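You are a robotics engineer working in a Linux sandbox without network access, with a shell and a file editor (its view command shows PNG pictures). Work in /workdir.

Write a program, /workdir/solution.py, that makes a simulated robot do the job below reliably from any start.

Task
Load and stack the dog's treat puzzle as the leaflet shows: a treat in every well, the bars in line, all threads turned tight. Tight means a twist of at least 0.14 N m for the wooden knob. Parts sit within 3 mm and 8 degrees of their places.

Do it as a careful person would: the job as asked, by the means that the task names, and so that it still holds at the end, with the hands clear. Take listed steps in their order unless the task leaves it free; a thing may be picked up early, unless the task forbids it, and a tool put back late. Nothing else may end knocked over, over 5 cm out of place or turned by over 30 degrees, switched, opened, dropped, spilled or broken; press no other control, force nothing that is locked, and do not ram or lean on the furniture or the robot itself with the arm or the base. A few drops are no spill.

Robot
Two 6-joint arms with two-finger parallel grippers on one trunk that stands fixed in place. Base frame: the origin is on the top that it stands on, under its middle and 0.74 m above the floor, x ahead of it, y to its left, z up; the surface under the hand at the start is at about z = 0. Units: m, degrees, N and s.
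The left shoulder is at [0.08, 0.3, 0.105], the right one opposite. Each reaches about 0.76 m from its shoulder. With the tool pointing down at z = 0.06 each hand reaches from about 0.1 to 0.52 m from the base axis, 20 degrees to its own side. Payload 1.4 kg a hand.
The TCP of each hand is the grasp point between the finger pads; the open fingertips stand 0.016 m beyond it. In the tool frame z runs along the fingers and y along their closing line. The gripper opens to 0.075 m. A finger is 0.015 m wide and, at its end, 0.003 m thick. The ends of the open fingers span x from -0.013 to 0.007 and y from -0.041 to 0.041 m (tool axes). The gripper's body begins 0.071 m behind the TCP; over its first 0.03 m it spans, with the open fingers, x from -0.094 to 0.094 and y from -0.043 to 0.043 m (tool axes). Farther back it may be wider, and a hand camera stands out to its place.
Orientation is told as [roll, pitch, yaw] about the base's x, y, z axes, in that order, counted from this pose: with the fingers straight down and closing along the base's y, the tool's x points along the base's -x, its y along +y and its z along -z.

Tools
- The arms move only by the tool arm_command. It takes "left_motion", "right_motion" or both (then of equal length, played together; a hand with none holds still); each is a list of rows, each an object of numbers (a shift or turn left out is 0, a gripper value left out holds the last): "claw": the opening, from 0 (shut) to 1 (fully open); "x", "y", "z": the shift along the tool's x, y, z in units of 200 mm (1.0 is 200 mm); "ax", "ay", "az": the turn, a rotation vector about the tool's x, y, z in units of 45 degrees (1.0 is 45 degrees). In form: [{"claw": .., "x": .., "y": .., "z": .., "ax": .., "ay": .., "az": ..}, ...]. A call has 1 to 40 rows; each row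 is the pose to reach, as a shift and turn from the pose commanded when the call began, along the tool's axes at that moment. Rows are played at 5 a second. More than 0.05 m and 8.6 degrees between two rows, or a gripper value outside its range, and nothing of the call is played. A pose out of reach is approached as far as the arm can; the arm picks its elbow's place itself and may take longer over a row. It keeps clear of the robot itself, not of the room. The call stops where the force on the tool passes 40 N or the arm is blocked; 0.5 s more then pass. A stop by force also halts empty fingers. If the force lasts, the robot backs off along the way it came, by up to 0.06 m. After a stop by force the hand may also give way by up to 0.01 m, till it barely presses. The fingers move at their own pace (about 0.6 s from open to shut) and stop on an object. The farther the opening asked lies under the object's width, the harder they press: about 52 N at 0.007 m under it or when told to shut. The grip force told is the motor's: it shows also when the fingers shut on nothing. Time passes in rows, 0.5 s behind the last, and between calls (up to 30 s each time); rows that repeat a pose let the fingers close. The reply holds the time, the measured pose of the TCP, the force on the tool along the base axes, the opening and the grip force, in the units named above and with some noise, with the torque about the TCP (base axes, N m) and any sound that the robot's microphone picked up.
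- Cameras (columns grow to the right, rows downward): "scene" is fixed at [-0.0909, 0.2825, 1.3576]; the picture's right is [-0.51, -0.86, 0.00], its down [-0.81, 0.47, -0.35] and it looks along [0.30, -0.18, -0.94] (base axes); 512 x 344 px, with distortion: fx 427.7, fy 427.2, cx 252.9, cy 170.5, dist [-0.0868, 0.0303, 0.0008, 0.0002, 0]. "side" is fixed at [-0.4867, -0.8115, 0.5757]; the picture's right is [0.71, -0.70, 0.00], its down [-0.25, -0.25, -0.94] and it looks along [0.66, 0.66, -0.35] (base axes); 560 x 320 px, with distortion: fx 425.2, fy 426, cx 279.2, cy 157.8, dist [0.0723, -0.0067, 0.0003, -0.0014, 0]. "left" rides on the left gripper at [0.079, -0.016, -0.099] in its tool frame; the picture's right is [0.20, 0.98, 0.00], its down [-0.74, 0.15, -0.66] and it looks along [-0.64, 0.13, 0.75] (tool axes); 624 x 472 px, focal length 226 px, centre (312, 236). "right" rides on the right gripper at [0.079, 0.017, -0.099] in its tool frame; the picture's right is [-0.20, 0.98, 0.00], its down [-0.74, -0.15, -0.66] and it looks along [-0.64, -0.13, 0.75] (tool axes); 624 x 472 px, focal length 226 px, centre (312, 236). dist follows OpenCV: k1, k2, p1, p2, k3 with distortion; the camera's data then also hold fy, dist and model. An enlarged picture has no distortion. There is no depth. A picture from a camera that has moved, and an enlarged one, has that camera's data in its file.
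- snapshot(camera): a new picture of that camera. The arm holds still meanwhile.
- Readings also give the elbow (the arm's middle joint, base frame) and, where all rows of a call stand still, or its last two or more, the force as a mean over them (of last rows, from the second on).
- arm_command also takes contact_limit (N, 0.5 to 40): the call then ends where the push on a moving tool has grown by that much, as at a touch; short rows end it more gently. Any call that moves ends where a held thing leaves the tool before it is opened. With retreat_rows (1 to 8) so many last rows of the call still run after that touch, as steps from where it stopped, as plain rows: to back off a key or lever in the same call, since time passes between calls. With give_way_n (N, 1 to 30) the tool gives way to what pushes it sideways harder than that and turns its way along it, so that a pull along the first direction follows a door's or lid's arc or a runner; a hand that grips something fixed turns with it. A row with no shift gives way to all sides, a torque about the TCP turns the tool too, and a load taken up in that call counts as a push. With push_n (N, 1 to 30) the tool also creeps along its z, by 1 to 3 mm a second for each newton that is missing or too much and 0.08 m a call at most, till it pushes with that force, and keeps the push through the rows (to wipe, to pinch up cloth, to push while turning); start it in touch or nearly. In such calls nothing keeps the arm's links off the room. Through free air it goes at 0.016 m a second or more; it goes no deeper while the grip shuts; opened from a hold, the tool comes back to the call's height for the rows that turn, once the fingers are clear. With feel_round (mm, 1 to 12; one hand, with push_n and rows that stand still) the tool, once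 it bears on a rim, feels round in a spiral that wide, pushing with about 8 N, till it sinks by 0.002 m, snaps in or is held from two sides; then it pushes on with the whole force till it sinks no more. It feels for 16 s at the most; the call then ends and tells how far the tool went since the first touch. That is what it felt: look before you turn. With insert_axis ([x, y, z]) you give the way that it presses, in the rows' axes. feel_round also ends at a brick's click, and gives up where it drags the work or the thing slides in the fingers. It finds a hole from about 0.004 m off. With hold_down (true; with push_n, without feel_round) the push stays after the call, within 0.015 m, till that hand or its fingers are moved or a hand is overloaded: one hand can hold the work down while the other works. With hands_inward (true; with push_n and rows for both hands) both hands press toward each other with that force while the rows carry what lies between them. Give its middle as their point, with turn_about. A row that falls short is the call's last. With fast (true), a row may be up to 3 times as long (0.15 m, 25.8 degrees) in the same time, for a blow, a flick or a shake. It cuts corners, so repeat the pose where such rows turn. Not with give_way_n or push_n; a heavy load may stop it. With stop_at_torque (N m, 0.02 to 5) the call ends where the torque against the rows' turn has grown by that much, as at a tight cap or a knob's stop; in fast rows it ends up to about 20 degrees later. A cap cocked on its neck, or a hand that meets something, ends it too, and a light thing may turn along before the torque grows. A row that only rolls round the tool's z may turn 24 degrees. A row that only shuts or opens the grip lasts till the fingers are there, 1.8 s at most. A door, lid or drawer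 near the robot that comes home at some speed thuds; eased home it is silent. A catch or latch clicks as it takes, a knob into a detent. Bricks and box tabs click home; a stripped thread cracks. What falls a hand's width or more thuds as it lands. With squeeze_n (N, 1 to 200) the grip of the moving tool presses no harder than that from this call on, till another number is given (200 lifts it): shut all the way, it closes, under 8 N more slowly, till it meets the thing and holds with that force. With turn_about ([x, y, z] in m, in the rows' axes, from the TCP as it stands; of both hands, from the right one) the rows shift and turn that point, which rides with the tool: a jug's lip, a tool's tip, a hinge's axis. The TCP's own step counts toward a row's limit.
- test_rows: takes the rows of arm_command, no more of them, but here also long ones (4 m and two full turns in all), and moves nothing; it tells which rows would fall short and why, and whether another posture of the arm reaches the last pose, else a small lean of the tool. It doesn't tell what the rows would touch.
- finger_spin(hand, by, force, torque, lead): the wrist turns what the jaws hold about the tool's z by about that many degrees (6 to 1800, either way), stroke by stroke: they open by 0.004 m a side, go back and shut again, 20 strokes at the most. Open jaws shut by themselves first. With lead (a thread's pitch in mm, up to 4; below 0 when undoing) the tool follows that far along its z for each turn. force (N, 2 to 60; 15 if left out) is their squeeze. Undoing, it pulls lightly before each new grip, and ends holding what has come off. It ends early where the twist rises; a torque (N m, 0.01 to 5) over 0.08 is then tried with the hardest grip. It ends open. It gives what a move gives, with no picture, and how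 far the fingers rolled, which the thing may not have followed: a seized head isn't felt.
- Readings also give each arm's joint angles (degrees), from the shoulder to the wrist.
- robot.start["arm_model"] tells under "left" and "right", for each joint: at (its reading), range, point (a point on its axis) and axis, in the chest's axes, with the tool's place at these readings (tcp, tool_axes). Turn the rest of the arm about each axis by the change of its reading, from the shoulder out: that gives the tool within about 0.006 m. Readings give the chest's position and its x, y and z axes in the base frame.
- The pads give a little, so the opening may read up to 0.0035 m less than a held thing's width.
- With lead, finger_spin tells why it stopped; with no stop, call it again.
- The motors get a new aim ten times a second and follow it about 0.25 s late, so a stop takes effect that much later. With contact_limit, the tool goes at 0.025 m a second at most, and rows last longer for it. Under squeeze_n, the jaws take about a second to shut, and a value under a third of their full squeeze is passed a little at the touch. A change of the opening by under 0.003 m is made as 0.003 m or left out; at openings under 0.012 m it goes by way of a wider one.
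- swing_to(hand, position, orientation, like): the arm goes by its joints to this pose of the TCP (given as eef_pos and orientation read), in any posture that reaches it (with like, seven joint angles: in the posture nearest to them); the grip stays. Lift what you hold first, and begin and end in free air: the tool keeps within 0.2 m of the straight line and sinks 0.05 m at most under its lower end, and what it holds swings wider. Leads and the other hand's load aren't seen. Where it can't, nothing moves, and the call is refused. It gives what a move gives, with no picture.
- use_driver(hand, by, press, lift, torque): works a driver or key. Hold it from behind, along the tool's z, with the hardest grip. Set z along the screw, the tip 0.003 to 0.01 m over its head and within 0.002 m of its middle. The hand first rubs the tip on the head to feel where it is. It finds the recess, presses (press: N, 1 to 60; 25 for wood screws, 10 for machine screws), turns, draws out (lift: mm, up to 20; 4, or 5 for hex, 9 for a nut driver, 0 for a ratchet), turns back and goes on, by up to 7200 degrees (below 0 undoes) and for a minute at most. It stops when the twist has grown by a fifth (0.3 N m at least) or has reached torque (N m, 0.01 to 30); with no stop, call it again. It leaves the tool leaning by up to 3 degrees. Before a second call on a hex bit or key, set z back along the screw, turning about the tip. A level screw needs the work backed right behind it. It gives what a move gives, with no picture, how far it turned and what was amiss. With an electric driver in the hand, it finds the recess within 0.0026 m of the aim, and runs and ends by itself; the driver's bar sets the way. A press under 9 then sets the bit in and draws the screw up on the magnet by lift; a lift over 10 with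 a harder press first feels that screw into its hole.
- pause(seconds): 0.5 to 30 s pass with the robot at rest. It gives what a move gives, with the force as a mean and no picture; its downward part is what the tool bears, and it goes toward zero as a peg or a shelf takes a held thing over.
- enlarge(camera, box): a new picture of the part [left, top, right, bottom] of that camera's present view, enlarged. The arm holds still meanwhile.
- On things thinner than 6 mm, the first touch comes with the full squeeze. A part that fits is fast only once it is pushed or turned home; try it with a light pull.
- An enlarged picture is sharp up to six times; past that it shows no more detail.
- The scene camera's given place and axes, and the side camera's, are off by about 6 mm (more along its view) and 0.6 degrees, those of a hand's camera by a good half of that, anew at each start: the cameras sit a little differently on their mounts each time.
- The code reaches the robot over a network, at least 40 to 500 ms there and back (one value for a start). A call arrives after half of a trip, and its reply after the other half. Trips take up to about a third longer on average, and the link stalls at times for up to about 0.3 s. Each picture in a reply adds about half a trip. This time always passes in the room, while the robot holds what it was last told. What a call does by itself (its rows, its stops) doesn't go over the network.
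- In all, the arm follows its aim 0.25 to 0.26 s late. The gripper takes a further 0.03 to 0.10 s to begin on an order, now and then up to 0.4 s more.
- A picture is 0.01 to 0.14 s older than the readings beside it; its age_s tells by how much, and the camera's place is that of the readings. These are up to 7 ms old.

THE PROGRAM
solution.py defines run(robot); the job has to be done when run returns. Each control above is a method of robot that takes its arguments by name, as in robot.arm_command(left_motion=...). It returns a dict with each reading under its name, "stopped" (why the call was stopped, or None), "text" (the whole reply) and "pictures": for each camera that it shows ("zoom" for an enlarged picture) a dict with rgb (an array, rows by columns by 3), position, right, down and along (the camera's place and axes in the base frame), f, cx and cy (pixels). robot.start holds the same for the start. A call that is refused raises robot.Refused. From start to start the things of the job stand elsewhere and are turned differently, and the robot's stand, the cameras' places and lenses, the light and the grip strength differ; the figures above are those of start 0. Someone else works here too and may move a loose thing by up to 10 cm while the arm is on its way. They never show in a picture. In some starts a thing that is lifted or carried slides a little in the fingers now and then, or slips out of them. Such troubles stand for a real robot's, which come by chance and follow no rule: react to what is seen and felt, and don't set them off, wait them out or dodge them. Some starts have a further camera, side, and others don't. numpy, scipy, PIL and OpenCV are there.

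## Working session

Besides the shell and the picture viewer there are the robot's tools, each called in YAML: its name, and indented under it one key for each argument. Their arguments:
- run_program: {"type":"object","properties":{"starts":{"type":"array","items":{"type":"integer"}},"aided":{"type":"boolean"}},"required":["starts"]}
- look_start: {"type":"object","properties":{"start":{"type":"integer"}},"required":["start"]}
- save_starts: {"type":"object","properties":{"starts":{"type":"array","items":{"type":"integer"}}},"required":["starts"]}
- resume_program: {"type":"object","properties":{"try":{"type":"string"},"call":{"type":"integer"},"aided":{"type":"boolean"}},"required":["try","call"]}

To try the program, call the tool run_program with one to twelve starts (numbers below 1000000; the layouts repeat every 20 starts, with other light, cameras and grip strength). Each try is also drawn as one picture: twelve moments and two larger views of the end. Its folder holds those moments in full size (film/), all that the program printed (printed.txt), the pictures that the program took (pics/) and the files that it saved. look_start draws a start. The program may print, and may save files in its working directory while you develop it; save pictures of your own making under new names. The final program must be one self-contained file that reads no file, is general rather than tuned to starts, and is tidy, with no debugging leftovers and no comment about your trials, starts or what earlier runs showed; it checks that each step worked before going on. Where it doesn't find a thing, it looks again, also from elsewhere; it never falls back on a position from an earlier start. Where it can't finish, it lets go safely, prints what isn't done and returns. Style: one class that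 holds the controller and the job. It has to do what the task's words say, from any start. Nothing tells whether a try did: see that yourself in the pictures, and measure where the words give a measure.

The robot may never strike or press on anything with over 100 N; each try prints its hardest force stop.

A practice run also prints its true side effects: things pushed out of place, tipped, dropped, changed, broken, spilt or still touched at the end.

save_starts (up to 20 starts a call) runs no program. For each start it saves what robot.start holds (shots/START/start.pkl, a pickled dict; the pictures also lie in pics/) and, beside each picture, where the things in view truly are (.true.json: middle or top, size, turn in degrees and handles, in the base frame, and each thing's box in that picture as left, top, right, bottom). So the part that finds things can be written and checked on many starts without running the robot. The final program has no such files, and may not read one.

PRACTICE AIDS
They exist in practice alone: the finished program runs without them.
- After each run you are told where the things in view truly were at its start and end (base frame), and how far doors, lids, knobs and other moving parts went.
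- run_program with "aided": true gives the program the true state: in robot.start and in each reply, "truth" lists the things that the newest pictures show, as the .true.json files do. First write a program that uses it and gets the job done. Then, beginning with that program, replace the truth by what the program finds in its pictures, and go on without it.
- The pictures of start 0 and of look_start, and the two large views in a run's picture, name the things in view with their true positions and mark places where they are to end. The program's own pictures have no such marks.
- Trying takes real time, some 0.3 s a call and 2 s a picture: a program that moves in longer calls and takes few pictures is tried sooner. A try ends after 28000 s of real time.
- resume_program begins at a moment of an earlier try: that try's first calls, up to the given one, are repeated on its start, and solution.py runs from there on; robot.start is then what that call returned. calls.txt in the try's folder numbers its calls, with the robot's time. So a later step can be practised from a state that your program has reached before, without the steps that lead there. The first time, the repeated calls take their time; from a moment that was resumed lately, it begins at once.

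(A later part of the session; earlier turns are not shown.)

```bash
cd /workdir && cat src/00_head.py src/10_core.py
```

```text
"""Loads and stacks the dog's treat puzzle.

The scene camera finds the things. Edge models of the parts, fitted to the pictures, feed one Kalman
filter that holds the poses of all things together with the errors of the arms and cameras. The arms
are driven in joint space with their friction compensated, and every step is checked by eye.
"""
from collections import Counter, namedtuple
from contextlib import suppress
from types import SimpleNamespace

import cv2
import numpy as np
from scipy.ndimage import distance_transform_edt, label
from scipy.optimize import linprog
from scipy.spatial.transform import Rotation

HANDS = ("left", "right")
DOWN = np.diag([-1.0, 1.0, -1.0, 1.0])
FULL_OPENING = 0.075
JOINTS = [0, 1, 3, 4, 5, 6]
FRICTION_LAG = np.radians([0.38, 0, 0.55, 0.38, 0.3, 0.3])
LAG_PER_METRE_OF_REACH = np.radians([0, 1.8, 0, 0, 0, 0])
LEAST_ELBOW_BEND = np.radians(36)
SHOULDER_PLAY = np.radians(0.14)
WOBBLE = np.radians([0.08, 0.05, 0.05, 0.1, 0.1, 0.1])
NUDGE = 1e-6

WORKSPACE = np.array([[0.08, 0.6], [-0.51, 0.6]])
WELL_OFFSET = 0.068
WELL_DEPTH = 0.017
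POST_TOP = 0.099
TRAY_FLOOR = 0.004
FINGERTIP = np.array([0.003, 0, 0.016])

# Colours as the logarithms of red over green and of green over blue; the glossy bars' are taken pale, as in glare.
COLOURS = {"beige": (0.28, 0.5), "brown": (0.49, 0.35), "green": (-0.2, 0.75), "grey": (0.06, 0.1),
           "blue": (-0.25, -0.33), "yellow": (0.2, 0.95), "red": (0.72, 0.1)}
# Each thing's kind and colour.
SORTS = {"treat tray": ("treat tray", "grey"), "parts tray": ("parts tray", "grey"), "base": ("base", "beige"),
         "blue bar": ("bar", "blue"), "yellow bar": ("bar", "yellow"), "red bar": ("cover", "red"),
         "knob": ("knob", "beige"),
         **{f"{colour} treat {i}": ("treat", colour) for colour in ("beige", "brown", "green") for i in (1, 2)}}
FURNISHINGS = ("treat tray", "parts tray", "base")
BARS = ("blue bar", "yellow bar", "red bar")
LARGE = FURNISHINGS + BARS

# The leaflet's steps: what goes on what, how far along its length and how far above its underside.
Seat = namedtuple("Seat", "part support along height")
SEATS = [Seat("beige treat", "base", WELL_OFFSET, 0.028 - WELL_DEPTH),
         Seat("beige treat", "base", -WELL_OFFSET, 0.028 - WELL_DEPTH),
         Seat("blue bar", "base", 0, 0.028),
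         Seat("brown treat", "blue bar", WELL_OFFSET, 0.022 - WELL_DEPTH),
         Seat("brown treat", "blue bar", -WELL_OFFSET, 0.022 - WELL_DEPTH),
         Seat("yellow bar", "base", 0, 0.05),
         Seat("green treat", "yellow bar", WELL_OFFSET, 0.022 - WELL_DEPTH),
         Seat("green treat", "yellow bar", -WELL_OFFSET, 0.022 - WELL_DEPTH),
         Seat("red bar", "base", 0, 0.072),
         Seat("knob", "base", 0, 0.086)]
COVER_SEAT, KNOB_SEAT = SEATS[-2:]

# Ways to take each kind of part: the tool's turn, the fingertips' shift and height, the part's width there, the room
# to leave between it and the two fingers, and the tool's tilts about the closing line (best first). The first way also
# serves to put the part in its seat; the others get it out of a tight spot.
Grip = namedtuple("Grip", "turn shift tip width plays tilts")
TREAT_PLAYS = ((0.0075, 0.0075), (0.004, 0.004), (0.0018, 0.007), (0.007, 0.0018))
BAR_PLAYS = ((0.008, 0.008), (0.003, 0.012), (0.012, 0.003), (0.001, 0.012), (0.012, 0.001))
BAR_TILTS = (10, 0, 20, 30, -12)
GRIPS = {"treat": [Grip(0, 0, 0.004, 0.017, TREAT_PLAYS, (20, 15, 25, 10, 30, 35, 0, -12)),
                   Grip(90, 0, 0.0045, 0.035, TREAT_PLAYS, (20, 10, 30, 0, -12)),
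                   Grip(90, 0.003, 0.0045, 0.035, TREAT_PLAYS, (20, 10, 30, 0)),
                   Grip(0, 0, 0.007, 0.0125, TREAT_PLAYS[2:], (20, 10))],
         **{kind: [Grip(0, shift, tip, 0.056, BAR_PLAYS, BAR_TILTS)
                   for tip in tips for shift in (0, 0.035, -0.035, 0.06, -0.06)]
            for kind, tips in (("bar", (0.005, 0.012)), ("cover", (0.004, 0.008)))},
         "flipped bar": [Grip(0, shift, tip, 0.056, BAR_PLAYS, BAR_TILTS)
                         for tip in (0.005, 0.01) for shift in (0.04, -0.04, 0.06, -0.06)],
         "knob": [Grip(0, -0.003, 0.007, 0.035, ((0.01, 0.01), (0.005, 0.005)), (0, 10, 20, 30))],
         **{kind: [Grip(90, 0, tip, 0.035, TREAT_PLAYS, (35, 30, 40)),
                   Grip(-90, -0.003, tip, 0.035, TREAT_PLAYS, (-20, -15, -25))]
            for kind, tip in (("toppled treat", 0.0045), ("toppled knob", 0.009))},
         **{kind: [Grip(angle, shift, 0.038, width, BAR_PLAYS, BAR_TILTS)
                   for angle in (0, 180) for shift in (0, 0.025, -0.025)]
            for kind, width in (("toppled bar", 0.022), ("toppled cover", 0.014))}}
# By how many degrees a toppled part is tipped, how far it then falls aside, and how high its middle is before that.
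RIGHTING = {"treat": (57, 0, 0.0095), "knob": (57, 0, 0.026), "bar": (40, 0.018, 0.0285), "cover": (40, 0.015, 0.026)}
HOVER = {"treat": 0.03, "bar": 0.035, "cover": 0.035, "knob": 0.04}
# A treat is held lightly, so that no finger wedges itself between its lobes.
SQUEEZE = {"treat": 12, "bar": 200, "cover": 200, "knob": 30}
Hold = namedtuple("Hold", "ease key hand grasp opening")
HANDOVER = (0.28, 0, 0.26)
NEAR_VIEW = (0.17, 0.19, 0.21)
FAR_VIEW = (0.26, 0.24, 0.22)

ALLOWED_SHIFT = 0.003
ALLOWED_TURN = 8
THREAD_LENGTH = 0.008
HALF_STROKE = np.radians(100)
LEAST_TWIST = 0.2
FINAL_TWIST = 0.28
MOST_SETBACKS = 6


def frame(position=(0, 0, 0), rotvec=(0, 0, 0)):
    """Homogeneous transforms; leading dimensions are kept."""
    position, rotvec = np.broadcast_arrays(np.asarray(position, float), np.asarray(rotvec, float))
    pose = np.tile(np.eye(4), position.shape[:-1] + (1, 1))
    pose[..., :3, :3] = Rotation.from_rotvec(rotvec.reshape(-1, 3).copy()).as_matrix().reshape(rotvec.shape + (3,))
    pose[..., :3, 3] = position
    return pose


def turn(axis, angle):
    return frame(rotvec=np.multiply.outer(angle, np.eye(3)["xyz".index(axis)]))


def up(height):
    return frame(np.multiply.outer(height, [0, 0, 1]))


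def disc(x, y, radius, bottom, top):
    return (x, y, radius, radius, radius, bottom, top)


def shape(solids, holes=(), spacing=0.005, fillet=0.0, folds=2):
    """Upright prisms (x, y, half length, half width, corner radius, bottom, top) grown by a fillet, less holes."""
    small, (bottom, top) = solids[0][2] < 0.02, solids[0][5:]
    return SimpleNamespace(solids=solids, holes=holes, spacing=spacing, fillet=fillet, small=small,
                           height=top + fillet, rim=(bottom + top) / 2 if small else top, posture=np.eye(4),
                           symmetries=turn("z", np.arange(folds) * 2 * np.pi / folds))


def toppled(form, degrees, middle, folds):
    """A shape rolled onto its side, with its middle at the given height."""
    posture = up(middle) @ turn("x", np.radians(degrees)) @ up(-np.mean(form.solids[0][5:]))
    return SimpleNamespace(**dict(vars(form), posture=posture, rim=middle, height=1.5 * middle,
                                  symmetries=form.symmetries[:folds]))


def wells(top):
    return [disc(side * WELL_OFFSET, 0, 0.022, top - WELL_DEPTH, top) for side in (1, -1)]


def tray(half_length, half_width):
    return shape([(0, 0, half_length, half_width, 0.012, 0.002, 0.0135)],
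                 [(0, 0, half_length - 0.0025, half_width - 0.0025, 0.006, TRAY_FLOOR, 0.014)], 0.006, 0.0005)


SHAPES = {
    "base": shape([(0, 0, 0.12, 0.055, 0.025, 0.003, 0.028), disc(0, 0, 0.006, 0.028, 0.085),
                   disc(0, 0, 0.004, 0.087, POST_TOP)], wells(0.028)),
    "bar": shape([(0, 0, 0.1, 0.028, 0.0205, 0, 0.022)], wells(0.022) + [disc(0, 0, 0.0066, -0.01, 0.022)]),
    "cover": shape([(0, 0, 0.1, 0.028, 0.0205, 0, 0.014)], [disc(0, 0, 0.0066, -0.01, 0.014)]),
    "treat": shape([(0, 0, 0.0125, 0.0031, 0.001, 0.0025, 0.0105)]
                   + [disc(x, y, 0.0029, 0.0025, 0.0105) for x in (-0.0119, 0.0119) for y in (-0.0041, 0.0041)],
                   spacing=0.0008, fillet=0.0025),
    "knob": shape([disc(0, 0, 0.0143, 0.018, 0.0285), disc(0, 0, 0.009, 0.0022, 0.016)],
                  spacing=0.0015, fillet=0.003, folds=12),
    "treat tray": tray(0.1195, 0.0995),
    "parts tray": tray(0.1345, 0.1245),
}
SHAPES["toppled treat"] = toppled(SHAPES["treat"], 90, 0.0095, folds=2)
SHAPES["toppled knob"] = toppled(SHAPES["knob"], 68, 0.0194, folds=1)
SHAPES["toppled bar"] = toppled(SHAPES["bar"], 90, 0.028, folds=1)
SHAPES["toppled cover"] = toppled(SHAPES["cover"], 90, 0.028, folds=1)
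SHAPES["flipped bar"] = shape(SHAPES["bar"].solids, SHAPES["bar"].holes[-1:])

# Straight stretches of one finger's outline, in the tool frame with y counted from its pad.
FINGER_EDGES = 1e-3 * np.array([[[6.8, 3.55, 11], [6.8, 6.77, -7]],
                                [[7.05, 9.57, -17], [7.15, 17.46, -36]],
                                [[-16.5, 0.17, 2], [-37.9, 1.56, -22]],
                                [[6.1, 0.5, 16], [6.1, 1.1, 16]]])
# Cuts through one finger: z, least x, greatest x, thickness.
FINGER_CUTS = 1e-3 * np.array([[16, -0.5, 6.3, 2.7], [2, -16.5, 6.8, 5.2], [-13, -30, 7, 8], [-27, -43, 7, 13.7],
                               [-42, -68, 7, 20], [-48, -94, 7, 22], [-60, -94, 7, 22]])


def inverse(pose):
    return np.linalg.inv(pose)


def rotvec_of(pose):
    return Rotation.from_matrix(pose[..., :3, :3].reshape(-1, 3, 3)).as_rotvec().reshape(pose.shape[:-2] + (3,))


def heading(pose):
    return np.arctan2(pose[..., 1, 0], pose[..., 0, 0])


def lean(pose):
    return np.arccos(np.clip(pose[..., 2, 2], -1, 1))


def wrap(angle, period=2 * np.pi):
    return (angle + period / 2) % period - period / 2


def apply(pose, points):
    return points @ np.swapaxes(pose[..., :3, :3], -1, -2) + pose[..., None, :3, 3]


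def unit(vectors):
    return vectors / (np.linalg.norm(vectors, axis=-1, keepdims=True) + 1e-12)


def prism_distance(prism, points):
    x, y, half_length, half_width, radius, bottom, top = prism
    along = np.abs(points[..., 0] - x) - half_length + radius
    across = np.abs(points[..., 1] - y) - half_width + radius
    side = np.hypot(np.maximum(along, 0), np.maximum(across, 0)) + np.minimum(np.maximum(along, across), 0) - radius
    end = np.maximum(bottom - points[..., 2], points[..., 2] - top)
    return np.hypot(np.maximum(side, 0), np.maximum(end, 0)) + np.minimum(np.maximum(side, end), 0)


def shape_distance(form, points):
    """Signed distance of points, given in the shape's own frame."""
    points = apply(inverse(form.posture), points)
    distance = np.min([prism_distance(solid, points) for solid in form.solids], axis=0) - form.fillet
    for hole in form.holes:
        distance = np.maximum(distance, -prism_distance(hole[:6] + (1.0,), points))
    return distance


def outline(prism, spacing):
    """Points around a prism at height 0 and their outward normals."""
    x, y, half_length, half_width, radius = prism[:5]
    core = np.array([half_length - radius, half_width - radius, 0])
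    count = max(4, round(np.pi / 2 * radius / spacing))
    points, normals = [], []
    for quarter in range(4):
        angles = (quarter + np.append(np.arange(count) + 0.5, [count, count + 0.5]) / count) * np.pi / 2
        ways = np.stack([np.cos(angles), np.sin(angles), 0 * angles], axis=1)
        corner, following = core * np.sign(ways[0]), core * np.sign(ways[-1])
        steps = round(np.linalg.norm(following - corner) / spacing)
        points += [corner] * count + [corner + (following - corner) * (i + 0.5) / steps for i in range(steps)]
        normals += list(ways[:count]) + [ways[count]] * steps
    return np.array(points) + radius * np.array(normals) + [x, y, 0], np.array(normals)


def footprint(form):
    """Points around a shape's underside, a little way in from its edge."""
    rings = [(*outline(solid, min(2 * form.spacing, 0.003)), [0, 0, height])
             for solid in form.solids[:None if form.small else 1] for height in solid[5:]]
    points = np.vstack([points - (0.001 if form.small else 0.007) * normals + lift for points, normals, lift in rings])
    return np.unique(apply(form.posture, points) * [1, 1, 0], axis=0)


def sight_gap(form, points, eye):
    """How closely the eye's lines of sight through points pass a shape."""
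    return shape_distance(form, points[:, None] + np.linspace(-0.03, 0.03, 31)[:, None] * unit(eye)).min(axis=1)


def edge_points(form, eye):
    """The edges that an eye may see, as rows of point, tangent and outward direction."""
    rows, z, eye = [], np.array([0, 0, 1.0]), apply(inverse(form.posture), eye)[0]
    for solid in form.solids:
        points, normals = outline(solid, form.spacing)
        bottom, top = solid[5:]
        facing = np.sum((eye - points) * normals, axis=1)
        for height, way in ((bottom, -z), (top, z)):
            beyond = (eye - z * height) @ way
            outward = unit(normals * abs(beyond) + np.outer(np.abs(facing), way))
            rows.append(np.stack([points + z * height, np.cross(z, normals), outward], axis=1)[facing * beyond < 0])
        if not form.fillet:
            rows.append(np.stack([points + z * top, np.cross(z, normals), normals], axis=1)[facing > 0])
        offset = eye - [solid[0], solid[1], eye[2]]
        if solid[2] == solid[4] and np.linalg.norm(offset) > 2 * solid[4]:
            for side in (1, -1):
                normal = turn("z", side * np.arccos(solid[4] / np.linalg.norm(offset)))[:3, :3] @ unit(offset)
                for height in np.arange(bottom + form.spacing, top - form.spacing / 2, 1.5 * form.spacing):
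                    rows.append([[[solid[0], solid[1], height] + solid[4] * normal, z, normal]])
    for hole in [] if form.fillet else form.holes:
        points, normals = outline(hole, 0.6 * form.spacing)
        rows.append(np.stack([points + z * hole[6], np.cross(z, normals), z + 0 * normals], axis=1))
    rows = np.concatenate(rows) @ form.posture[:3, :3].T
    rows[:, 0] += form.posture[:3, 3] + form.fillet * rows[:, 2]
    return rows


class TreatPuzzleJob:
    """The controller and the job."""

    def __init__(self, robot):
        self.robot = robot
        self.reply = robot.start
        self.random = np.random.default_rng(0)
        self.arms, self.mounts = {}, {"scene": self.stated_camera("scene")}
        for hand in HANDS:
            self.set_up_arm(hand)
        self.seated, self.tight = {}, False
        self.attempts = Counter()
        self.forget_all()

    # ---- Kinematics ----

    def set_up_arm(self, hand):
        """Reduces the arm's model to a planar linkage, with points written as radius + i * height."""
        start = self.robot.start
        model = start["arm_model"][hand]
        joints = np.radians(model["at"])[JOINTS]
        points = np.array(model["point"])[JOINTS] + start["chest position"]
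        axes = np.array(model["axis"])[JOINTS]
        tool = frame(np.add(model["tcp"], start["chest position"]), rotvec_of(np.transpose(model["tool_axes"])))
        wrist = points[4] + axes[4] * np.dot(points[5] - points[4], axes[4])
        linkage = np.vstack([points[1:4], wrist]) - points[0]
        linkage = linkage @ np.cross(axes[1], [0, 0, 1]) + 1j * linkage[:, 2]
        self.arms[hand] = SimpleNamespace(
            foot=points[0], shoulder=linkage[0], links=np.diff(linkage) * np.exp(1j * np.cumsum(joints[1:4])),
            signs=np.sign([axes[0, 2], axes[4, 0], axes[5, 2]]), tip=tool[:3, :3].T @ (tool[:3, 3] - wrist),
            limits=np.radians(model["range"])[JOINTS].T, joints=joints, command=tool, load=np.zeros(6),
            taking=None)
        self.mounts[hand] = inverse(tool) @ self.stated_camera(hand)

    def forward(self, hand, joints):
        """The tool's pose as the robot reads it at these joint angles."""
        arm = self.arms[hand]
        pitches = np.cumsum(joints[..., 1:4], axis=-1)
        wrist = arm.shoulder + np.sum(arm.links * np.exp(-1j * pitches), axis=-1)
        return (frame(arm.foot) @ turn("z", arm.signs[0] * joints[..., 0])
                @ frame(np.stack([wrist.real, 0 * wrist.real, wrist.imag], axis=-1))
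                @ turn("y", pitches[..., 2] - np.pi) @ turn("x", arm.signs[1] * (joints[..., 4] - np.pi / 2))
                @ turn("z", arm.signs[2] * joints[..., 5]) @ DOWN @ frame(arm.tip))

    def backward(self, hand, pose):
        """The joint angles at which the robot reads this pose, whether within their limits or not."""
        arm = self.arms[hand]
        wrist = frame(-arm.foot) @ pose @ frame(-arm.tip) @ DOWN
        swing = np.arctan2(wrist[..., 1, 3], wrist[..., 0, 3])
        wrist = turn("z", -swing) @ wrist
        pitch = np.arctan2(wrist[..., 0, 2], wrist[..., 2, 2]) + np.pi
        tilt = -np.arcsin(np.clip(wrist[..., 1, 2], -1, 1))
        roll = np.arctan2(wrist[..., 1, 0], wrist[..., 1, 1])
        span = wrist[..., 0, 3] + 1j * wrist[..., 2, 3] - arm.shoulder - arm.links[2] * np.exp(-1j * pitch)
        upper, fore = np.abs(arm.links[:2])
        rise = np.arccos(np.clip((upper ** 2 + np.abs(span) ** 2 - fore ** 2) / (2 * upper * np.abs(span)), -1, 1))
        elbow = upper * np.exp(1j * (np.angle(span) + rise))
        second = np.angle(arm.links[0] / elbow)
        third = wrap(np.angle(arm.links[1] / (span - elbow)) - second)
        return np.stack([arm.signs[0] * swing, second, third, pitch - second - third,
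                         arm.signs[1] * tilt + np.pi / 2, arm.signs[2] * roll], axis=-1)

    def arm_errors(self, hand, joints, state):
        """The estimated joint errors and the displacement of the whole arm."""
        arm, errors = self.arms[hand], state[..., self.slots[hand]]
        reach = np.sum(arm.links * np.exp(-1j * np.cumsum(joints[..., 1:4], axis=-1)), axis=-1).real
        sag = (np.radians(0.25) + errors[..., 12]) * (reach / 0.3 - 1)
        offsets = errors[..., :6] + state[..., self.slots[hand + " wobble"]] + np.multiply.outer(sag, np.eye(6)[1])
        # A wrong zero of the wrist's pitch turns the hand about its fingertips rather than about the joint.
        shift = errors[..., 6:9] + np.multiply.outer(errors[..., 3], [0.24, 0, -0.045])
        return offsets, frame(arm.foot + shift, errors[..., 9:12]) @ frame(-arm.foot)

    def tool_at(self, hand, joints, state=None):
        """Where the tool truly is at these joint angles."""
        offsets, displacement = self.arm_errors(hand, joints, self.state if state is None else state)
        return displacement @ self.forward(hand, joints + offsets)

    def joints_for(self, hand, pose):
        """The joint angles that truly put the tool at this pose."""
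        joints = self.backward(hand, inverse(self.arm_errors(hand, np.zeros(6), self.state)[1]) @ pose)
        return joints - self.arm_errors(hand, joints, self.state)[0]

    def stretch(self, hand, pose):
        return np.linalg.norm(pose[..., :2, 3] - self.arms[hand].foot[:2], axis=-1)

    def joint_room(self, hand, joints):
        """How far the joints are from a limit, in degrees; 4 mm from the robot's own body count as a degree."""
        arm = self.arms[hand]
        camera, gripper, wrist = [0.091, self.mounts[hand][1, 3], -0.088], [-0.038, 0, -0.05], -arm.tip
        spheres = apply(self.forward(hand, joints), np.array([camera, gripper, wrist]))
        from_foot = np.linalg.norm(spheres - np.clip(spheres, [*arm.foot[:2], 0], [*arm.foot[:2], 0.09]), axis=-1)
        from_trunk = np.linalg.norm(spheres[..., :2], axis=-1)
        body = np.minimum(from_foot - [0.077, 0.14, 0.1], from_trunk - [0.05, 0.09, 0.085]).min(axis=-1)
        limits = np.minimum(joints - arm.limits[0], arm.limits[1] - joints).min(axis=-1)
        return np.minimum(np.degrees(np.minimum(limits, joints[..., 2] - LEAST_ELBOW_BEND)), body / 0.004)

    # ---- What is believed about the things ----

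    def forget_all(self):
        self.state, self.covariance, self.slots = np.zeros(0), np.zeros((0, 0)), {}
        self.things, self.missing, self.last_seen = {}, set(SORTS), {}
        self.kinds = {name: kind for name, (kind, _) in SORTS.items()}
        self.leaflet_foot, self.calibrated = np.inf, False
        self.reset_belief("scene mount", np.r_[0.005, 0.005, 0.009, np.radians([0.5, 0.5, 0.5])])
        for hand in HANDS:
            # Errors: joint zeros, the foot's shift and tilt, the shoulder's sag, the camera's place on the hand.
            self.reset_belief(hand, np.r_[np.radians([0.5, 0.3, 0.3, 3.5, 1.5, 2]), 0.005, 0.004, 0.005,
                                          np.radians([0.3, 0.5, 0.01, 0.15])])
            self.reset_belief(hand + " mount", np.r_[0.0025, 0.0025, 0.004, np.radians([0.25, 0.25, 0.25])])
            self.reset_belief(hand + " wobble", WOBBLE)

    def reset_belief(self, name, spread):
        if name not in self.slots:
            self.slots[name] = np.arange(len(spread)) + len(self.state)
            self.state = np.pad(self.state, (0, len(spread)))
            self.covariance = np.pad(self.covariance, (0, len(spread)))
        self.fade_belief(name, 0, spread)

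    def fade_belief(self, name, kept, spread):
        slot = self.slots[name]
        self.state[slot] *= kept
        self.covariance[slot, :] *= kept
        self.covariance[:, slot] *= kept
        self.covariance[slot, slot] += (1 - kept ** 2) * np.square(spread)

    def believe(self, name, pose, millimetres, degrees, parent=None):
        """Enters a thing at a pose in the base frame; from now on it rides with its parent, a hand or a thing."""
        self.things[name] = SimpleNamespace(parent=parent, anchor=inverse(self.pose(parent)) @ pose)
        self.reset_belief(name, np.r_[1e-3 * np.array(millimetres), np.radians(degrees)])

    def doubt(self, name, millimetres, degrees):
        """Allows for a thing having moved."""
        slot = self.slots[name]
        self.covariance[slot, slot] += np.square(np.r_[1e-3 * np.array(millimetres), np.radians(degrees)])

    def miss(self, name):
        """Notes that a thing has gone from where it was believed to be."""
        self.missing.add(name)
        self.last_seen[name] = self.pose(name)[:3, 3]

    def stray_bar(self, name):
        return name in BARS and name in self.last_seen

    @staticmethod
    def nudged(state):
        """A state with each of its entries nudged in turn, and last as it is: for taking slopes."""
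        return state + NUDGE * np.eye(len(state) + 1, len(state))

    def observe(self, slopes, misses, noise):
        """A filter update from a few measured numbers."""
        spread = slopes @ self.covariance
        gain = np.linalg.solve(spread @ slopes.T + noise ** 2 * np.eye(len(slopes)), spread).T
        self.state, self.covariance = self.state + gain @ misses, self.covariance - gain @ spread

    def pose(self, name, state=None):
        """The true pose of a hand's tool, or of the middle of a thing's underside."""
        state = self.state if state is None else state
        if name is None:
            return np.eye(4)
        if name in HANDS:
            return self.tool_at(name, self.arms[name].joints, state)
        thing, error = self.things[name], state[..., self.slots[name]]
        return self.pose(thing.parent, state) @ thing.anchor @ frame(error[..., :3], error[..., 3:])

    def form(self, name):
        return SHAPES[self.kinds[name]]

    def upright(self, name):
        return self.kinds[name] == SORTS[name][0]

    def corners(self, name):
        """Points around the bottom and top of a thing, in its own frame."""
        form = self.form(name)
        rings = [(outline(solid, 0.01), height) for solid in form.solids
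                 for height in (solid[5] - form.fillet, solid[6] + form.fillet)]
        return apply(form.posture, np.vstack([points + form.fillet * normals + [0, 0, height]
                                              for (points, normals), height in rings]))

    def held_by(self, hand):
        return next((name for name, thing in self.things.items() if thing.parent == hand), None)

    def opening(self, hand):
        return self.reply[hand + "_opening"]

    def present(self, ignored=()):
        return [name for name in self.things if name not in self.missing and name not in ignored]

    def top_bar(self):
        """The topmost bar on the post, in a list that is empty while there is none."""
        return [name for name in BARS if name in self.seated.values()][-1:]

    def landmarks(self, name):
        """What tells a thing's place: the base is ever more hidden, so the top of its stack counts as well."""
        return [name] + (self.top_bar() if name == "base" else [])

    def distance_to(self, names, points):
        """The signed distance of points from the nearest of the things, up to 4 cm."""
        distance = np.full(points.shape[:-1], 0.04)
        for name in names:
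            form, pose = self.form(name), self.pose(name)
            near = np.sum((points - pose[:3, 3]) ** 2, axis=-1) < (np.hypot(*form.solids[0][2:4]) + 0.06) ** 2
            distance[near] = np.minimum(distance[near], shape_distance(form, apply(inverse(pose), points[near])))
        return distance
```

```bash
cd /workdir && cat src/20_motion.py src/30_vision.py
```

```text
    # ---- Moving ----

    def take_reading(self, reply, swung=None, way=0):
        """Updates the joint angles, refined by the finer position reading and less the shoulder's play."""
        self.reply = reply
        for hand, arm in self.arms.items():
            joints = np.radians(reply[hand + "_joint angles"])[JOINTS]
            places = self.forward(hand, joints + 1e-5 * np.eye(7, 6))[:, :3, 3]
            slope = (places[:6] - places[6]) / 1e-5
            miss = np.array(reply[hand + "_eef_pos"]) - places[6]
            joints += slope @ np.linalg.solve(slope.T @ slope + 0.04 * np.eye(3), miss)
            joints[0] += np.clip(-way if hand == swung else arm.joints[0] - joints[0], -SHOULDER_PLAY, SHOULDER_PLAY)
            self.fade_belief(hand + " wobble", np.exp(-np.linalg.norm(joints - arm.joints) / 0.5), WOBBLE)
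            arm.joints = joints

    @staticmethod
    def rows(steps):
        """Rows for poses counted from the last command, which may lie far beyond something that held the arm up."""
        numbers = np.c_[steps[:, :3, 3] / 0.2, rotvec_of(steps) / np.radians(45)]
        extra = int(np.max(np.linalg.norm(numbers[0].reshape(2, 3), axis=1) / [0.24, 0.18]))
        numbers = np.vstack([np.linspace(0, numbers[0], extra + 2)[1:-1], numbers])
        return [dict(zip(("x", "y", "z", "ax", "ay", "az"), row)) for row in numbers.tolist()]

    def follow(self, hand, path, opening=None, touching=False, **options):
        """Plays a row per set of joint angles, each joint led by the lag that its friction causes."""
        arm = self.arms[hand]
        for first in range(0, len(path), 36):
            part = path[first:first + 36]
            lag = FRICTION_LAG + LAG_PER_METRE_OF_REACH * self.stretch(hand, self.forward(hand, part[-1]))
            commands, previous, ways = [], arm.joints, np.zeros(6)
            for joints in part:
                moving = np.abs(joints - previous) > np.radians(0.1)
                ways = np.where(moving, np.sign(joints - previous), ways)
                previous = np.where(moving, joints, previous)
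                commands.append(joints + ways * lag + arm.load)
            commands = np.clip(commands + commands[-1:], arm.limits[0] + 0.01, arm.limits[1] - 0.01)
            poses = self.forward(hand, commands)
            rows = self.rows(inverse(arm.command) @ poses)
            if opening is not None:
                rows[0]["claw"] = min(opening / FULL_OPENING, 1.0)
            swung = hand if np.ptp(np.append(part[:, 0], arm.joints[0])) > 3 * SHOULDER_PLAY else None
            self.take_reading(self.robot.arm_command(**{hand + "_motion": rows}, **options), swung, ways[0])
            if self.reply["stopped"] or any("out of reach" in key for key in self.reply):
                self.lose_command(hand)
                return False
            arm.command = poses[-1]
            if not touching:
                misses = commands[-1] - arm.joints - ways * lag - arm.load
                arm.load += 0.35 * np.abs(ways) * np.clip(misses, -0.025, 0.025)
        return True

    def lose_command(self, hand):
        """After a call that ended on its own, the robot aims at about where it stands."""
        arm = self.arms[hand]
        arm.command, arm.load = self.forward(hand, arm.joints), np.zeros(6)

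    def eased(self, hand, waypoints, speed):
        """Joint angles per row along waypoints, starting and ending gently."""
        poses = self.forward(hand, waypoints)
        steps = inverse(poses[:-1]) @ poses[1:]
        rows = np.maximum(np.linalg.norm(steps[:, :3, 3], axis=1) * 5 / speed,
                          np.linalg.norm(rotvec_of(steps), axis=1) / np.radians(6))
        marks = np.append(0, np.cumsum(rows + 1e-9))
        count = int(marks[-1]) + (3 if marks[-1] > 0.5 else 1)
        pace = np.minimum(1, np.minimum(np.arange(count) + 1, np.arange(count)[::-1] + 0.5) / 2)
        wanted = np.cumsum(pace) / pace.sum() * marks[-1]
        return np.stack([np.interp(wanted, marks, column) for column in waypoints.T], axis=1)

    def straight(self, hand, pose, speed=0.06, **options):
        """Moves the tool along a straight line."""
        here = self.pose(hand)
        step = inverse(here) @ pose
        shares = np.linspace(0, 1, 9)[:, None]
        waypoints = self.joints_for(hand, here @ frame(shares * step[:3, 3], shares * rotvec_of(step)))
        return self.follow(hand, self.eased(hand, waypoints, speed), **options)

    def settle(self, hand, pose, tolerance=0.001):
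        """Corrects the tool's pose in free air. The large joints move in jerks, so the wrist does the last bit."""
        arm = self.arms[hand]
        for _ in range(5):
            places = self.tool_at(hand, arm.joints + 1e-5 * np.eye(7, 6))[:, :3, 3]
            miss, step = pose[:3, 3] - places[6], self.joints_for(hand, pose) - arm.joints
            if abs(miss[2]) > 1.5 * tolerance or np.abs(step).max() > np.radians(1.5):
                step[np.abs(step) < min(np.radians(0.2), 0.7 * np.abs(step[1:3]).max())] = 0
            elif np.linalg.norm(miss[:2]) > tolerance:
                step = np.r_[0, 0, 0, np.linalg.solve((places[3:5] - places[6])[:, :2].T / 1e-5, miss[:2]), 0]
            else:
                break
            if np.linalg.norm(miss) > 0.012 or not self.follow(hand, arm.joints[None] + step):
                break

    def set_grip(self, hand, opening, **options):
        row = {"claw": float(np.clip(opening / FULL_OPENING, 0, 1))}
        self.take_reading(self.robot.arm_command(**{hand + "_motion": [row] * 4}, **options))
        if self.reply["stopped"]:
            self.lose_command(hand)

    @staticmethod
    def hand_points(opening):
        """Points on the surface of the fingers, the gripper's body and the camera, in the tool frame."""
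        cuts = np.array([np.interp(np.linspace(0, 6, 16), np.arange(7), column) for column in FINGER_CUTS.T]).T
        fingers = [(x, side * (opening / 2 + y), z) for z, back, front, thickness in cuts for side in (1, -1)
                   for x in np.linspace(back, front, 2 + int((front - back) / 0.012)) for y in (0, thickness)]
        body = [(x, y, -0.06) for x in np.linspace(-0.094, 0.007, 9) for y in np.linspace(-0.045, 0.045, 9)]
        camera = [(0.087 + x, y, -0.109 + z) for x, z in ((0.02, 0), (0.01, 0.01), (0, 0.02), (-0.01, 0.01), (-0.02, 0),
                                                          (-0.04, -0.008), (-0.06, -0.008))
                  for y in np.linspace(-0.032, 0.032, 5)]
        return np.array(fingers + body + camera)

    def clearance(self, poses, points, ignored=()):
        """For each tool pose, how far points that ride with the tool stay from everything else."""
        points = apply(poses, points)
        x, y, z = np.moveaxis(points, -1, 0)
        leaflet = 0.9 * (self.leaflet_foot - x) + 0.4 * z
        trunk = np.hypot(x, y) - 0.05
        things = self.distance_to(self.present(ignored), points)
        return np.min([z, leaflet, trunk, things], axis=(0, -1))

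    def halted(self, hand):
        return RuntimeError(f"the {hand} arm didn't finish its move ({self.reply['stopped'] or 'out of reach'})")

    def travel(self, hand, goal, opening=None, roughly=False):
        """Goes to joint angles, or roughly there, by the lowest way that keeps the hand and its load clear."""
        arm, held = self.arms[hand], self.held_by(hand)
        points = self.hand_points(max(self.opening(hand), opening or 0))
        if held:
            load = np.vstack([self.corners(held), self.corners(held) * [1, 0.3, 1]])
            points = np.vstack([points, apply(inverse(self.pose(hand)) @ self.pose(held), load)])
        ends = self.tool_at(hand, np.array([arm.joints, goal]))
        at_ends = self.clearance(ends, points, [held])
        routes = []
        for height in np.arange(0.14 if "base" in self.missing else 0.05, 0.2, 0.015):
            raised = self.joints_for(hand, up(np.maximum(height - ends[:, 2, 3], 0)) @ ends)
            raised = np.clip(raised, arm.limits[0] + 0.03, arm.limits[1] - 0.03)
            waypoints = np.vstack([np.linspace(a, b, 6) for a, b in zip([arm.joints, *raised], [*raised, goal])])
            poses = self.tool_at(hand, self.eased(hand, waypoints, 0.05))
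            from_ends = np.linalg.norm(poses[:, None, :2, 3] - ends[:, :2, 3], axis=-1)
            wanted = np.minimum(0.016, (at_ends - 0.002 + 0.2 * from_ends).min(axis=1))
            routes.append(((self.clearance(poses, points, [held]) - wanted).min(), waypoints))
            if routes[-1][0] > 0:
                break
        waypoints = max(routes, key=lambda route: route[0])[1]
        arrived = self.follow(hand, self.eased(hand, waypoints, 0.12 if held else 0.17), opening)
        if self.reply["stopped"] or not (arrived or roughly):
            raise self.halted(hand)

    def park(self, hand):
        """Folds the arm to its own side, out of the scene camera's view of the things."""
        arm = self.arms[hand]
        goal = np.radians([95 * arm.signs[0] * np.sign(arm.foot[1]), -5, 100, 82, 90, 0])
        if np.abs(goal - arm.joints).max() > 0.1:
            self.travel(hand, goal)

    # ---- Measuring in pictures ----

    def stated_camera(self, camera):
        picture = self.robot.start["pictures"][camera]
        return frame(picture["position"], rotvec_of(np.transpose([picture[k] for k in ("right", "down", "along")])))

    def camera_pose(self, camera, state=None):
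        state = self.state if state is None else state
        error = state[..., self.slots[camera + " mount"]]
        carrier = self.pose(camera if camera in HANDS else None, state)
        return carrier @ self.mounts[camera] @ frame(error[..., :3], error[..., 3:])

    def view(self, camera, points, margin):
        """A new picture, enlarged so that it shows the points and a margin around them."""
        whole = self.robot.start["pictures"][camera]
        local = apply(inverse(self.camera_pose(camera)), np.array(points, float))
        local[:, 2] = np.maximum(local[:, 2], 0.03)
        local = np.vstack([local + [margin, margin, 0], local - [margin, margin, 0]])
        lens = np.array([[whole["f"], 0, whole["cx"]], [0, whole["f"], whole["cy"]], [0, 0, 1.0]])
        spots = cv2.projectPoints(local, np.zeros(3), np.zeros(3), lens, np.array(whole.get("dist", [0] * 5), float))[0]
        size = np.array(whole["rgb"].shape[1::-1])
        spots = np.clip(spots[:, 0], 0, size)
        half = size / 2 * max((np.ptp(spots, axis=0) / size).max(), 1 / 3 if camera in HANDS else 1 / 6)
        middle = np.clip((spots.min(axis=0) + spots.max(axis=0)) / 2, half, size - half)
        box = np.rint(np.r_[middle - half, middle + half]).astype(int).tolist()
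        picture = self.robot.enlarge(camera=camera, box=box)["pictures"]["zoom"]
        rgb = cv2.GaussianBlur(np.asarray(picture["rgb"], np.float32), (0, 0), 0.8)
        return SimpleNamespace(camera=camera, pose=self.camera_pose(camera), rgb=rgb, logs=np.log(rgb + 5),
                               size=np.array(rgb.shape[1::-1]), focal=picture["f"],
                               centre=np.array([picture["cx"], picture["cy"]]) - 0.5)

    @staticmethod
    def pixels(view, points):
        """Projects points given in the camera's frame."""
        return view.centre + view.focal * points[..., :2] / np.maximum(points[..., 2:], 1e-3)

    @staticmethod
    def sample(image, pixels):
        return cv2.remap(image, pixels.astype(np.float32), None, cv2.INTER_CUBIC, borderMode=cv2.BORDER_REPLICATE)

    def open_to_view(self, view, points):
        """Which points lie inside the picture and not behind the camera's own hand."""
        free = np.zeros(view.size[::-1], np.uint8)
        free[4:-4, 4:-4] = 1
        into_camera = inverse(self.camera_pose(view.camera))
        if view.camera in HANDS:
            half = self.opening(view.camera) / 2
            lumps = [[(x, side * (half + y), z) for z, back, front, thickness in FINGER_CUTS[i:i + 2]
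                      for x in (back, front) for y in (0, thickness)] for i in range(6) for side in (1, -1)]
            lumps.append([(x, y, z) for x in (-0.094, 0.007) for y in (-0.05, 0.05) for z in (-0.055, -0.12)])
            for lump in lumps:
                corners = self.pixels(view, apply(into_camera @ self.pose(view.camera), np.array(lump)))
                cv2.fillConvexPoly(free, cv2.convexHull(np.rint(corners).astype(np.int32)), 0)
            free = cv2.erode(free, np.ones((5, 5), np.uint8))
        column, row = np.clip(np.rint(self.pixels(view, apply(into_camera, points))), 0, view.size - 1).astype(int).T
        return free[row, column] > 0

    def visible_edges(self, view, name):
        """Points and tangents, in their own frame, of the edges of a thing or of a hand's fingers."""
        if name in HANDS:
            rows = [[a + share * (b - a) + [0, self.opening(name) / 2, 0], unit(b - a)]
                    for a, b in FINGER_EDGES for share in np.linspace(0, 1, 2 + int(np.linalg.norm(b - a) / 0.002))]
            return np.vstack([rows, np.multiply(rows, [1, -1, 1])])
        pose, eye = self.pose(name), self.camera_pose(view.camera)[:3, 3]
        edges = edge_points(self.form(name), apply(inverse(pose), eye)[0])
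        edges = edges[self.open_to_view(view, apply(pose, edges[:, 0]))]
        probes = apply(pose, edges[:, 0] + 0.0003 * edges[:, 2])[:, None]
        reach = np.append(np.arange(0, 0.01, 0.001), np.arange(0.01, 0.28, 0.003))[:, None]
        seen = self.distance_to({name, *self.present()}, probes + reach * unit(eye - probes)).min(axis=1) > 0
        if self.form(name).fillet:
            seen &= self.distance_to([name], probes - reach[:20] * unit(eye - probes)).min(axis=1) > 0
        return edges[seen, :2]

    def project_edges(self, view, name, edges, state):
        """Pixels and normals of the edge points, and how the pixels change with the state."""
        states = self.nudged(state)
        relative = inverse(self.camera_pose(view.camera, states)) @ self.pose(name, states)
        places = self.pixels(view, apply(relative, edges[:, 0]))
        ahead = self.pixels(view, apply(relative[-1], edges[:, 0] + 1e-4 * edges[:, 1]))
        normals = unit(ahead - places[-1])[:, ::-1] * [1, -1]
        return places[-1], normals, np.moveaxis(places[:-1] - places[-1], 0, -1) / NUDGE

    @staticmethod
    def edge_maps(rgb):
        """How clearly each pixel lies on an edge, for eight directions of the edge's normal."""
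        logs = np.log(np.maximum(rgb, 0) + 15)
        across, down = (cv2.Sobel(logs, cv2.CV_32F, *order) / 8 for order in ((1, 0), (0, 1)))
        slopes = np.array([np.linalg.norm(np.cos(a) * across + np.sin(a) * down, axis=2)
                           for a in np.arange(8) * np.pi / 8], np.float32)
        return np.maximum(slopes - np.roll(slopes, 4, axis=0), 0) / (slopes + 0.04)

    def rough_fit(self, view, name, edges):
        """The state, among those that the belief allows, that best lays the model over the picture's edges."""
        places, normals, slopes = self.project_edges(view, name, edges, self.state)
        values, vectors = np.linalg.eigh(self.covariance)
        root = vectors * np.sqrt(np.maximum(values, 0))
        _, sizes, modes = np.linalg.svd(slopes.reshape(-1, len(root)) @ root, full_matrices=False)
        sizes = sizes / np.sqrt(len(places))
        if sizes[0] < 1:
            return self.state
        modes, sizes = root @ modes[sizes > 0.4].T, sizes[sizes > 0.4]
        chosen = self.random.permutation(len(places))[:160]
        places, shifts = places[chosen], slopes[chosen] @ modes
        bins = np.rint(np.arctan2(normals[chosen, 1], normals[chosen, 0]) * 8 / np.pi).astype(int) % 8
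        maps = self.edge_maps(view.rgb)
        draws = 1.2 * self.random.standard_normal((6000, len(sizes)))
        for blur in (4, 3, 2, 1.5, 1, 0.7):
            blurred = np.array([cv2.GaussianBlur(layer, (0, 0), blur) for layer in maps])
            spots = np.clip(np.rint(places[..., None] + shifts @ draws.T), 0, view.size[:, None] - 1).astype(int)
            scores = blurred[bins[:, None], spots[:, 1], spots[:, 0]].mean(axis=0)
            best = draws[np.argsort(-scores * np.exp(-0.004 * np.sum(draws ** 2, axis=1)))[:40]]
            scatter = self.random.standard_normal((2400, len(sizes))) * np.minimum(0.5, 0.6 * blur / sizes)
            draws = np.vstack([best, np.repeat(best, 60, axis=0) + scatter])
        return self.state + modes @ best[0]

    def nearest_edges(self, view, places, normals, reach):
        """How far along each normal the picture's edge lies, and whether there is one."""
        steps = np.arange(-reach - 1, reach + 1.01, 0.25)
        lines = places[:, None] + steps[:, None] * normals[:, None]
        sideways = normals[:, None, ::-1] * [1, -1]
        colours = sum(self.sample(view.rgb, lines + side * sideways) for side in (-1, 0, 1)) / 3
        slopes = np.linalg.norm(colours[:, 4:] - colours[:, :-4], axis=2) / (colours.mean(axis=(1, 2))[:, None] + 15)
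        middle, steps = slopes[:, 1:-1], steps[3:-3]
        peaks = (middle >= slopes[:, :-2]) & (middle >= slopes[:, 2:]) & (middle > 0.03)
        best = np.argmax(peaks * middle * np.exp(-0.5 * (steps / reach) ** 2), axis=1)
        return steps[best], peaks.any(axis=1)

    def fit(self, view, name):
        """One filter update: the share of the thing's edges that was found, the new state and its covariance."""
        before = self.state
        edges = self.visible_edges(view, name)
        if len(edges) > 20:
            self.state = self.rough_fit(view, name, edges)
            edges = self.visible_edges(view, name)
        state, self.state = self.state, before
        if len(edges) <= 20:
            return 0, before, self.covariance
        scale = view.focal / (inverse(self.camera_pose(view.camera)) @ self.pose(name))[2, 3]
        noise = np.hypot(0.4, 0.00018 * scale)
        # A tray's flared wall has no sharp edge.
        trust = min(1, (3 if "tray" in name else 30) / len(edges)) / noise ** 2
        for reach in noise * np.array([8, 6, 4, 4, 4]):
            places, normals, slopes = self.project_edges(view, name, edges, state)
            gaps, found = self.nearest_edges(view, places, normals, reach)
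            slopes = np.einsum("pi,pis->ps", normals, slopes)
            wanted, misses = gaps + slopes @ (state - before), gaps / 2
            for _ in range(3):
                weights = found * trust / (1 + (3 * misses / reach) ** 2) ** 2
                information = slopes.T @ (weights[:, None] * slopes)
                covariance = np.linalg.solve(np.eye(len(state)) + self.covariance @ information, self.covariance)
                state = before + covariance @ slopes.T @ (weights * wanted)
                misses = wanted - slopes @ (state - before)
        gaps, found = self.nearest_edges(view, *self.project_edges(view, name, edges, state)[:2], 8 * noise)
        found &= np.abs(gaps) < (6 if "tray" in name else 2.3) * noise
        # A bar's long sides still match when it has slid along itself, so the edges across it count half.
        ways = edges[:, 1, :2] ** 2 + 0.01
        return np.mean(found @ ways / ways.sum(axis=0)), state, (covariance + covariance.T) / 2

    def measure(self, view, name, least_share=0.52):
        """Updates the belief from a picture if enough of the thing's edges are found in it."""
        share, state, covariance = self.fit(view, name)
        recognised = share > (0.7 if name in BARS and self.upright(name) else least_share)
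        if recognised:
            self.state, self.covariance = state, covariance
        return recognised

    def view_of(self, camera, names, margin=0.012):
        return self.view(camera, np.vstack([apply(self.pose(name), self.corners(name)) for name in names]), margin)

    def look(self, camera, names, margin=0.012, also=()):
        """Takes a picture of the things and measures them; returns those that were recognised."""
        view = self.view_of(camera, names, margin)
        return [name for name in [*names, *also] if self.measure(view, name)]
```

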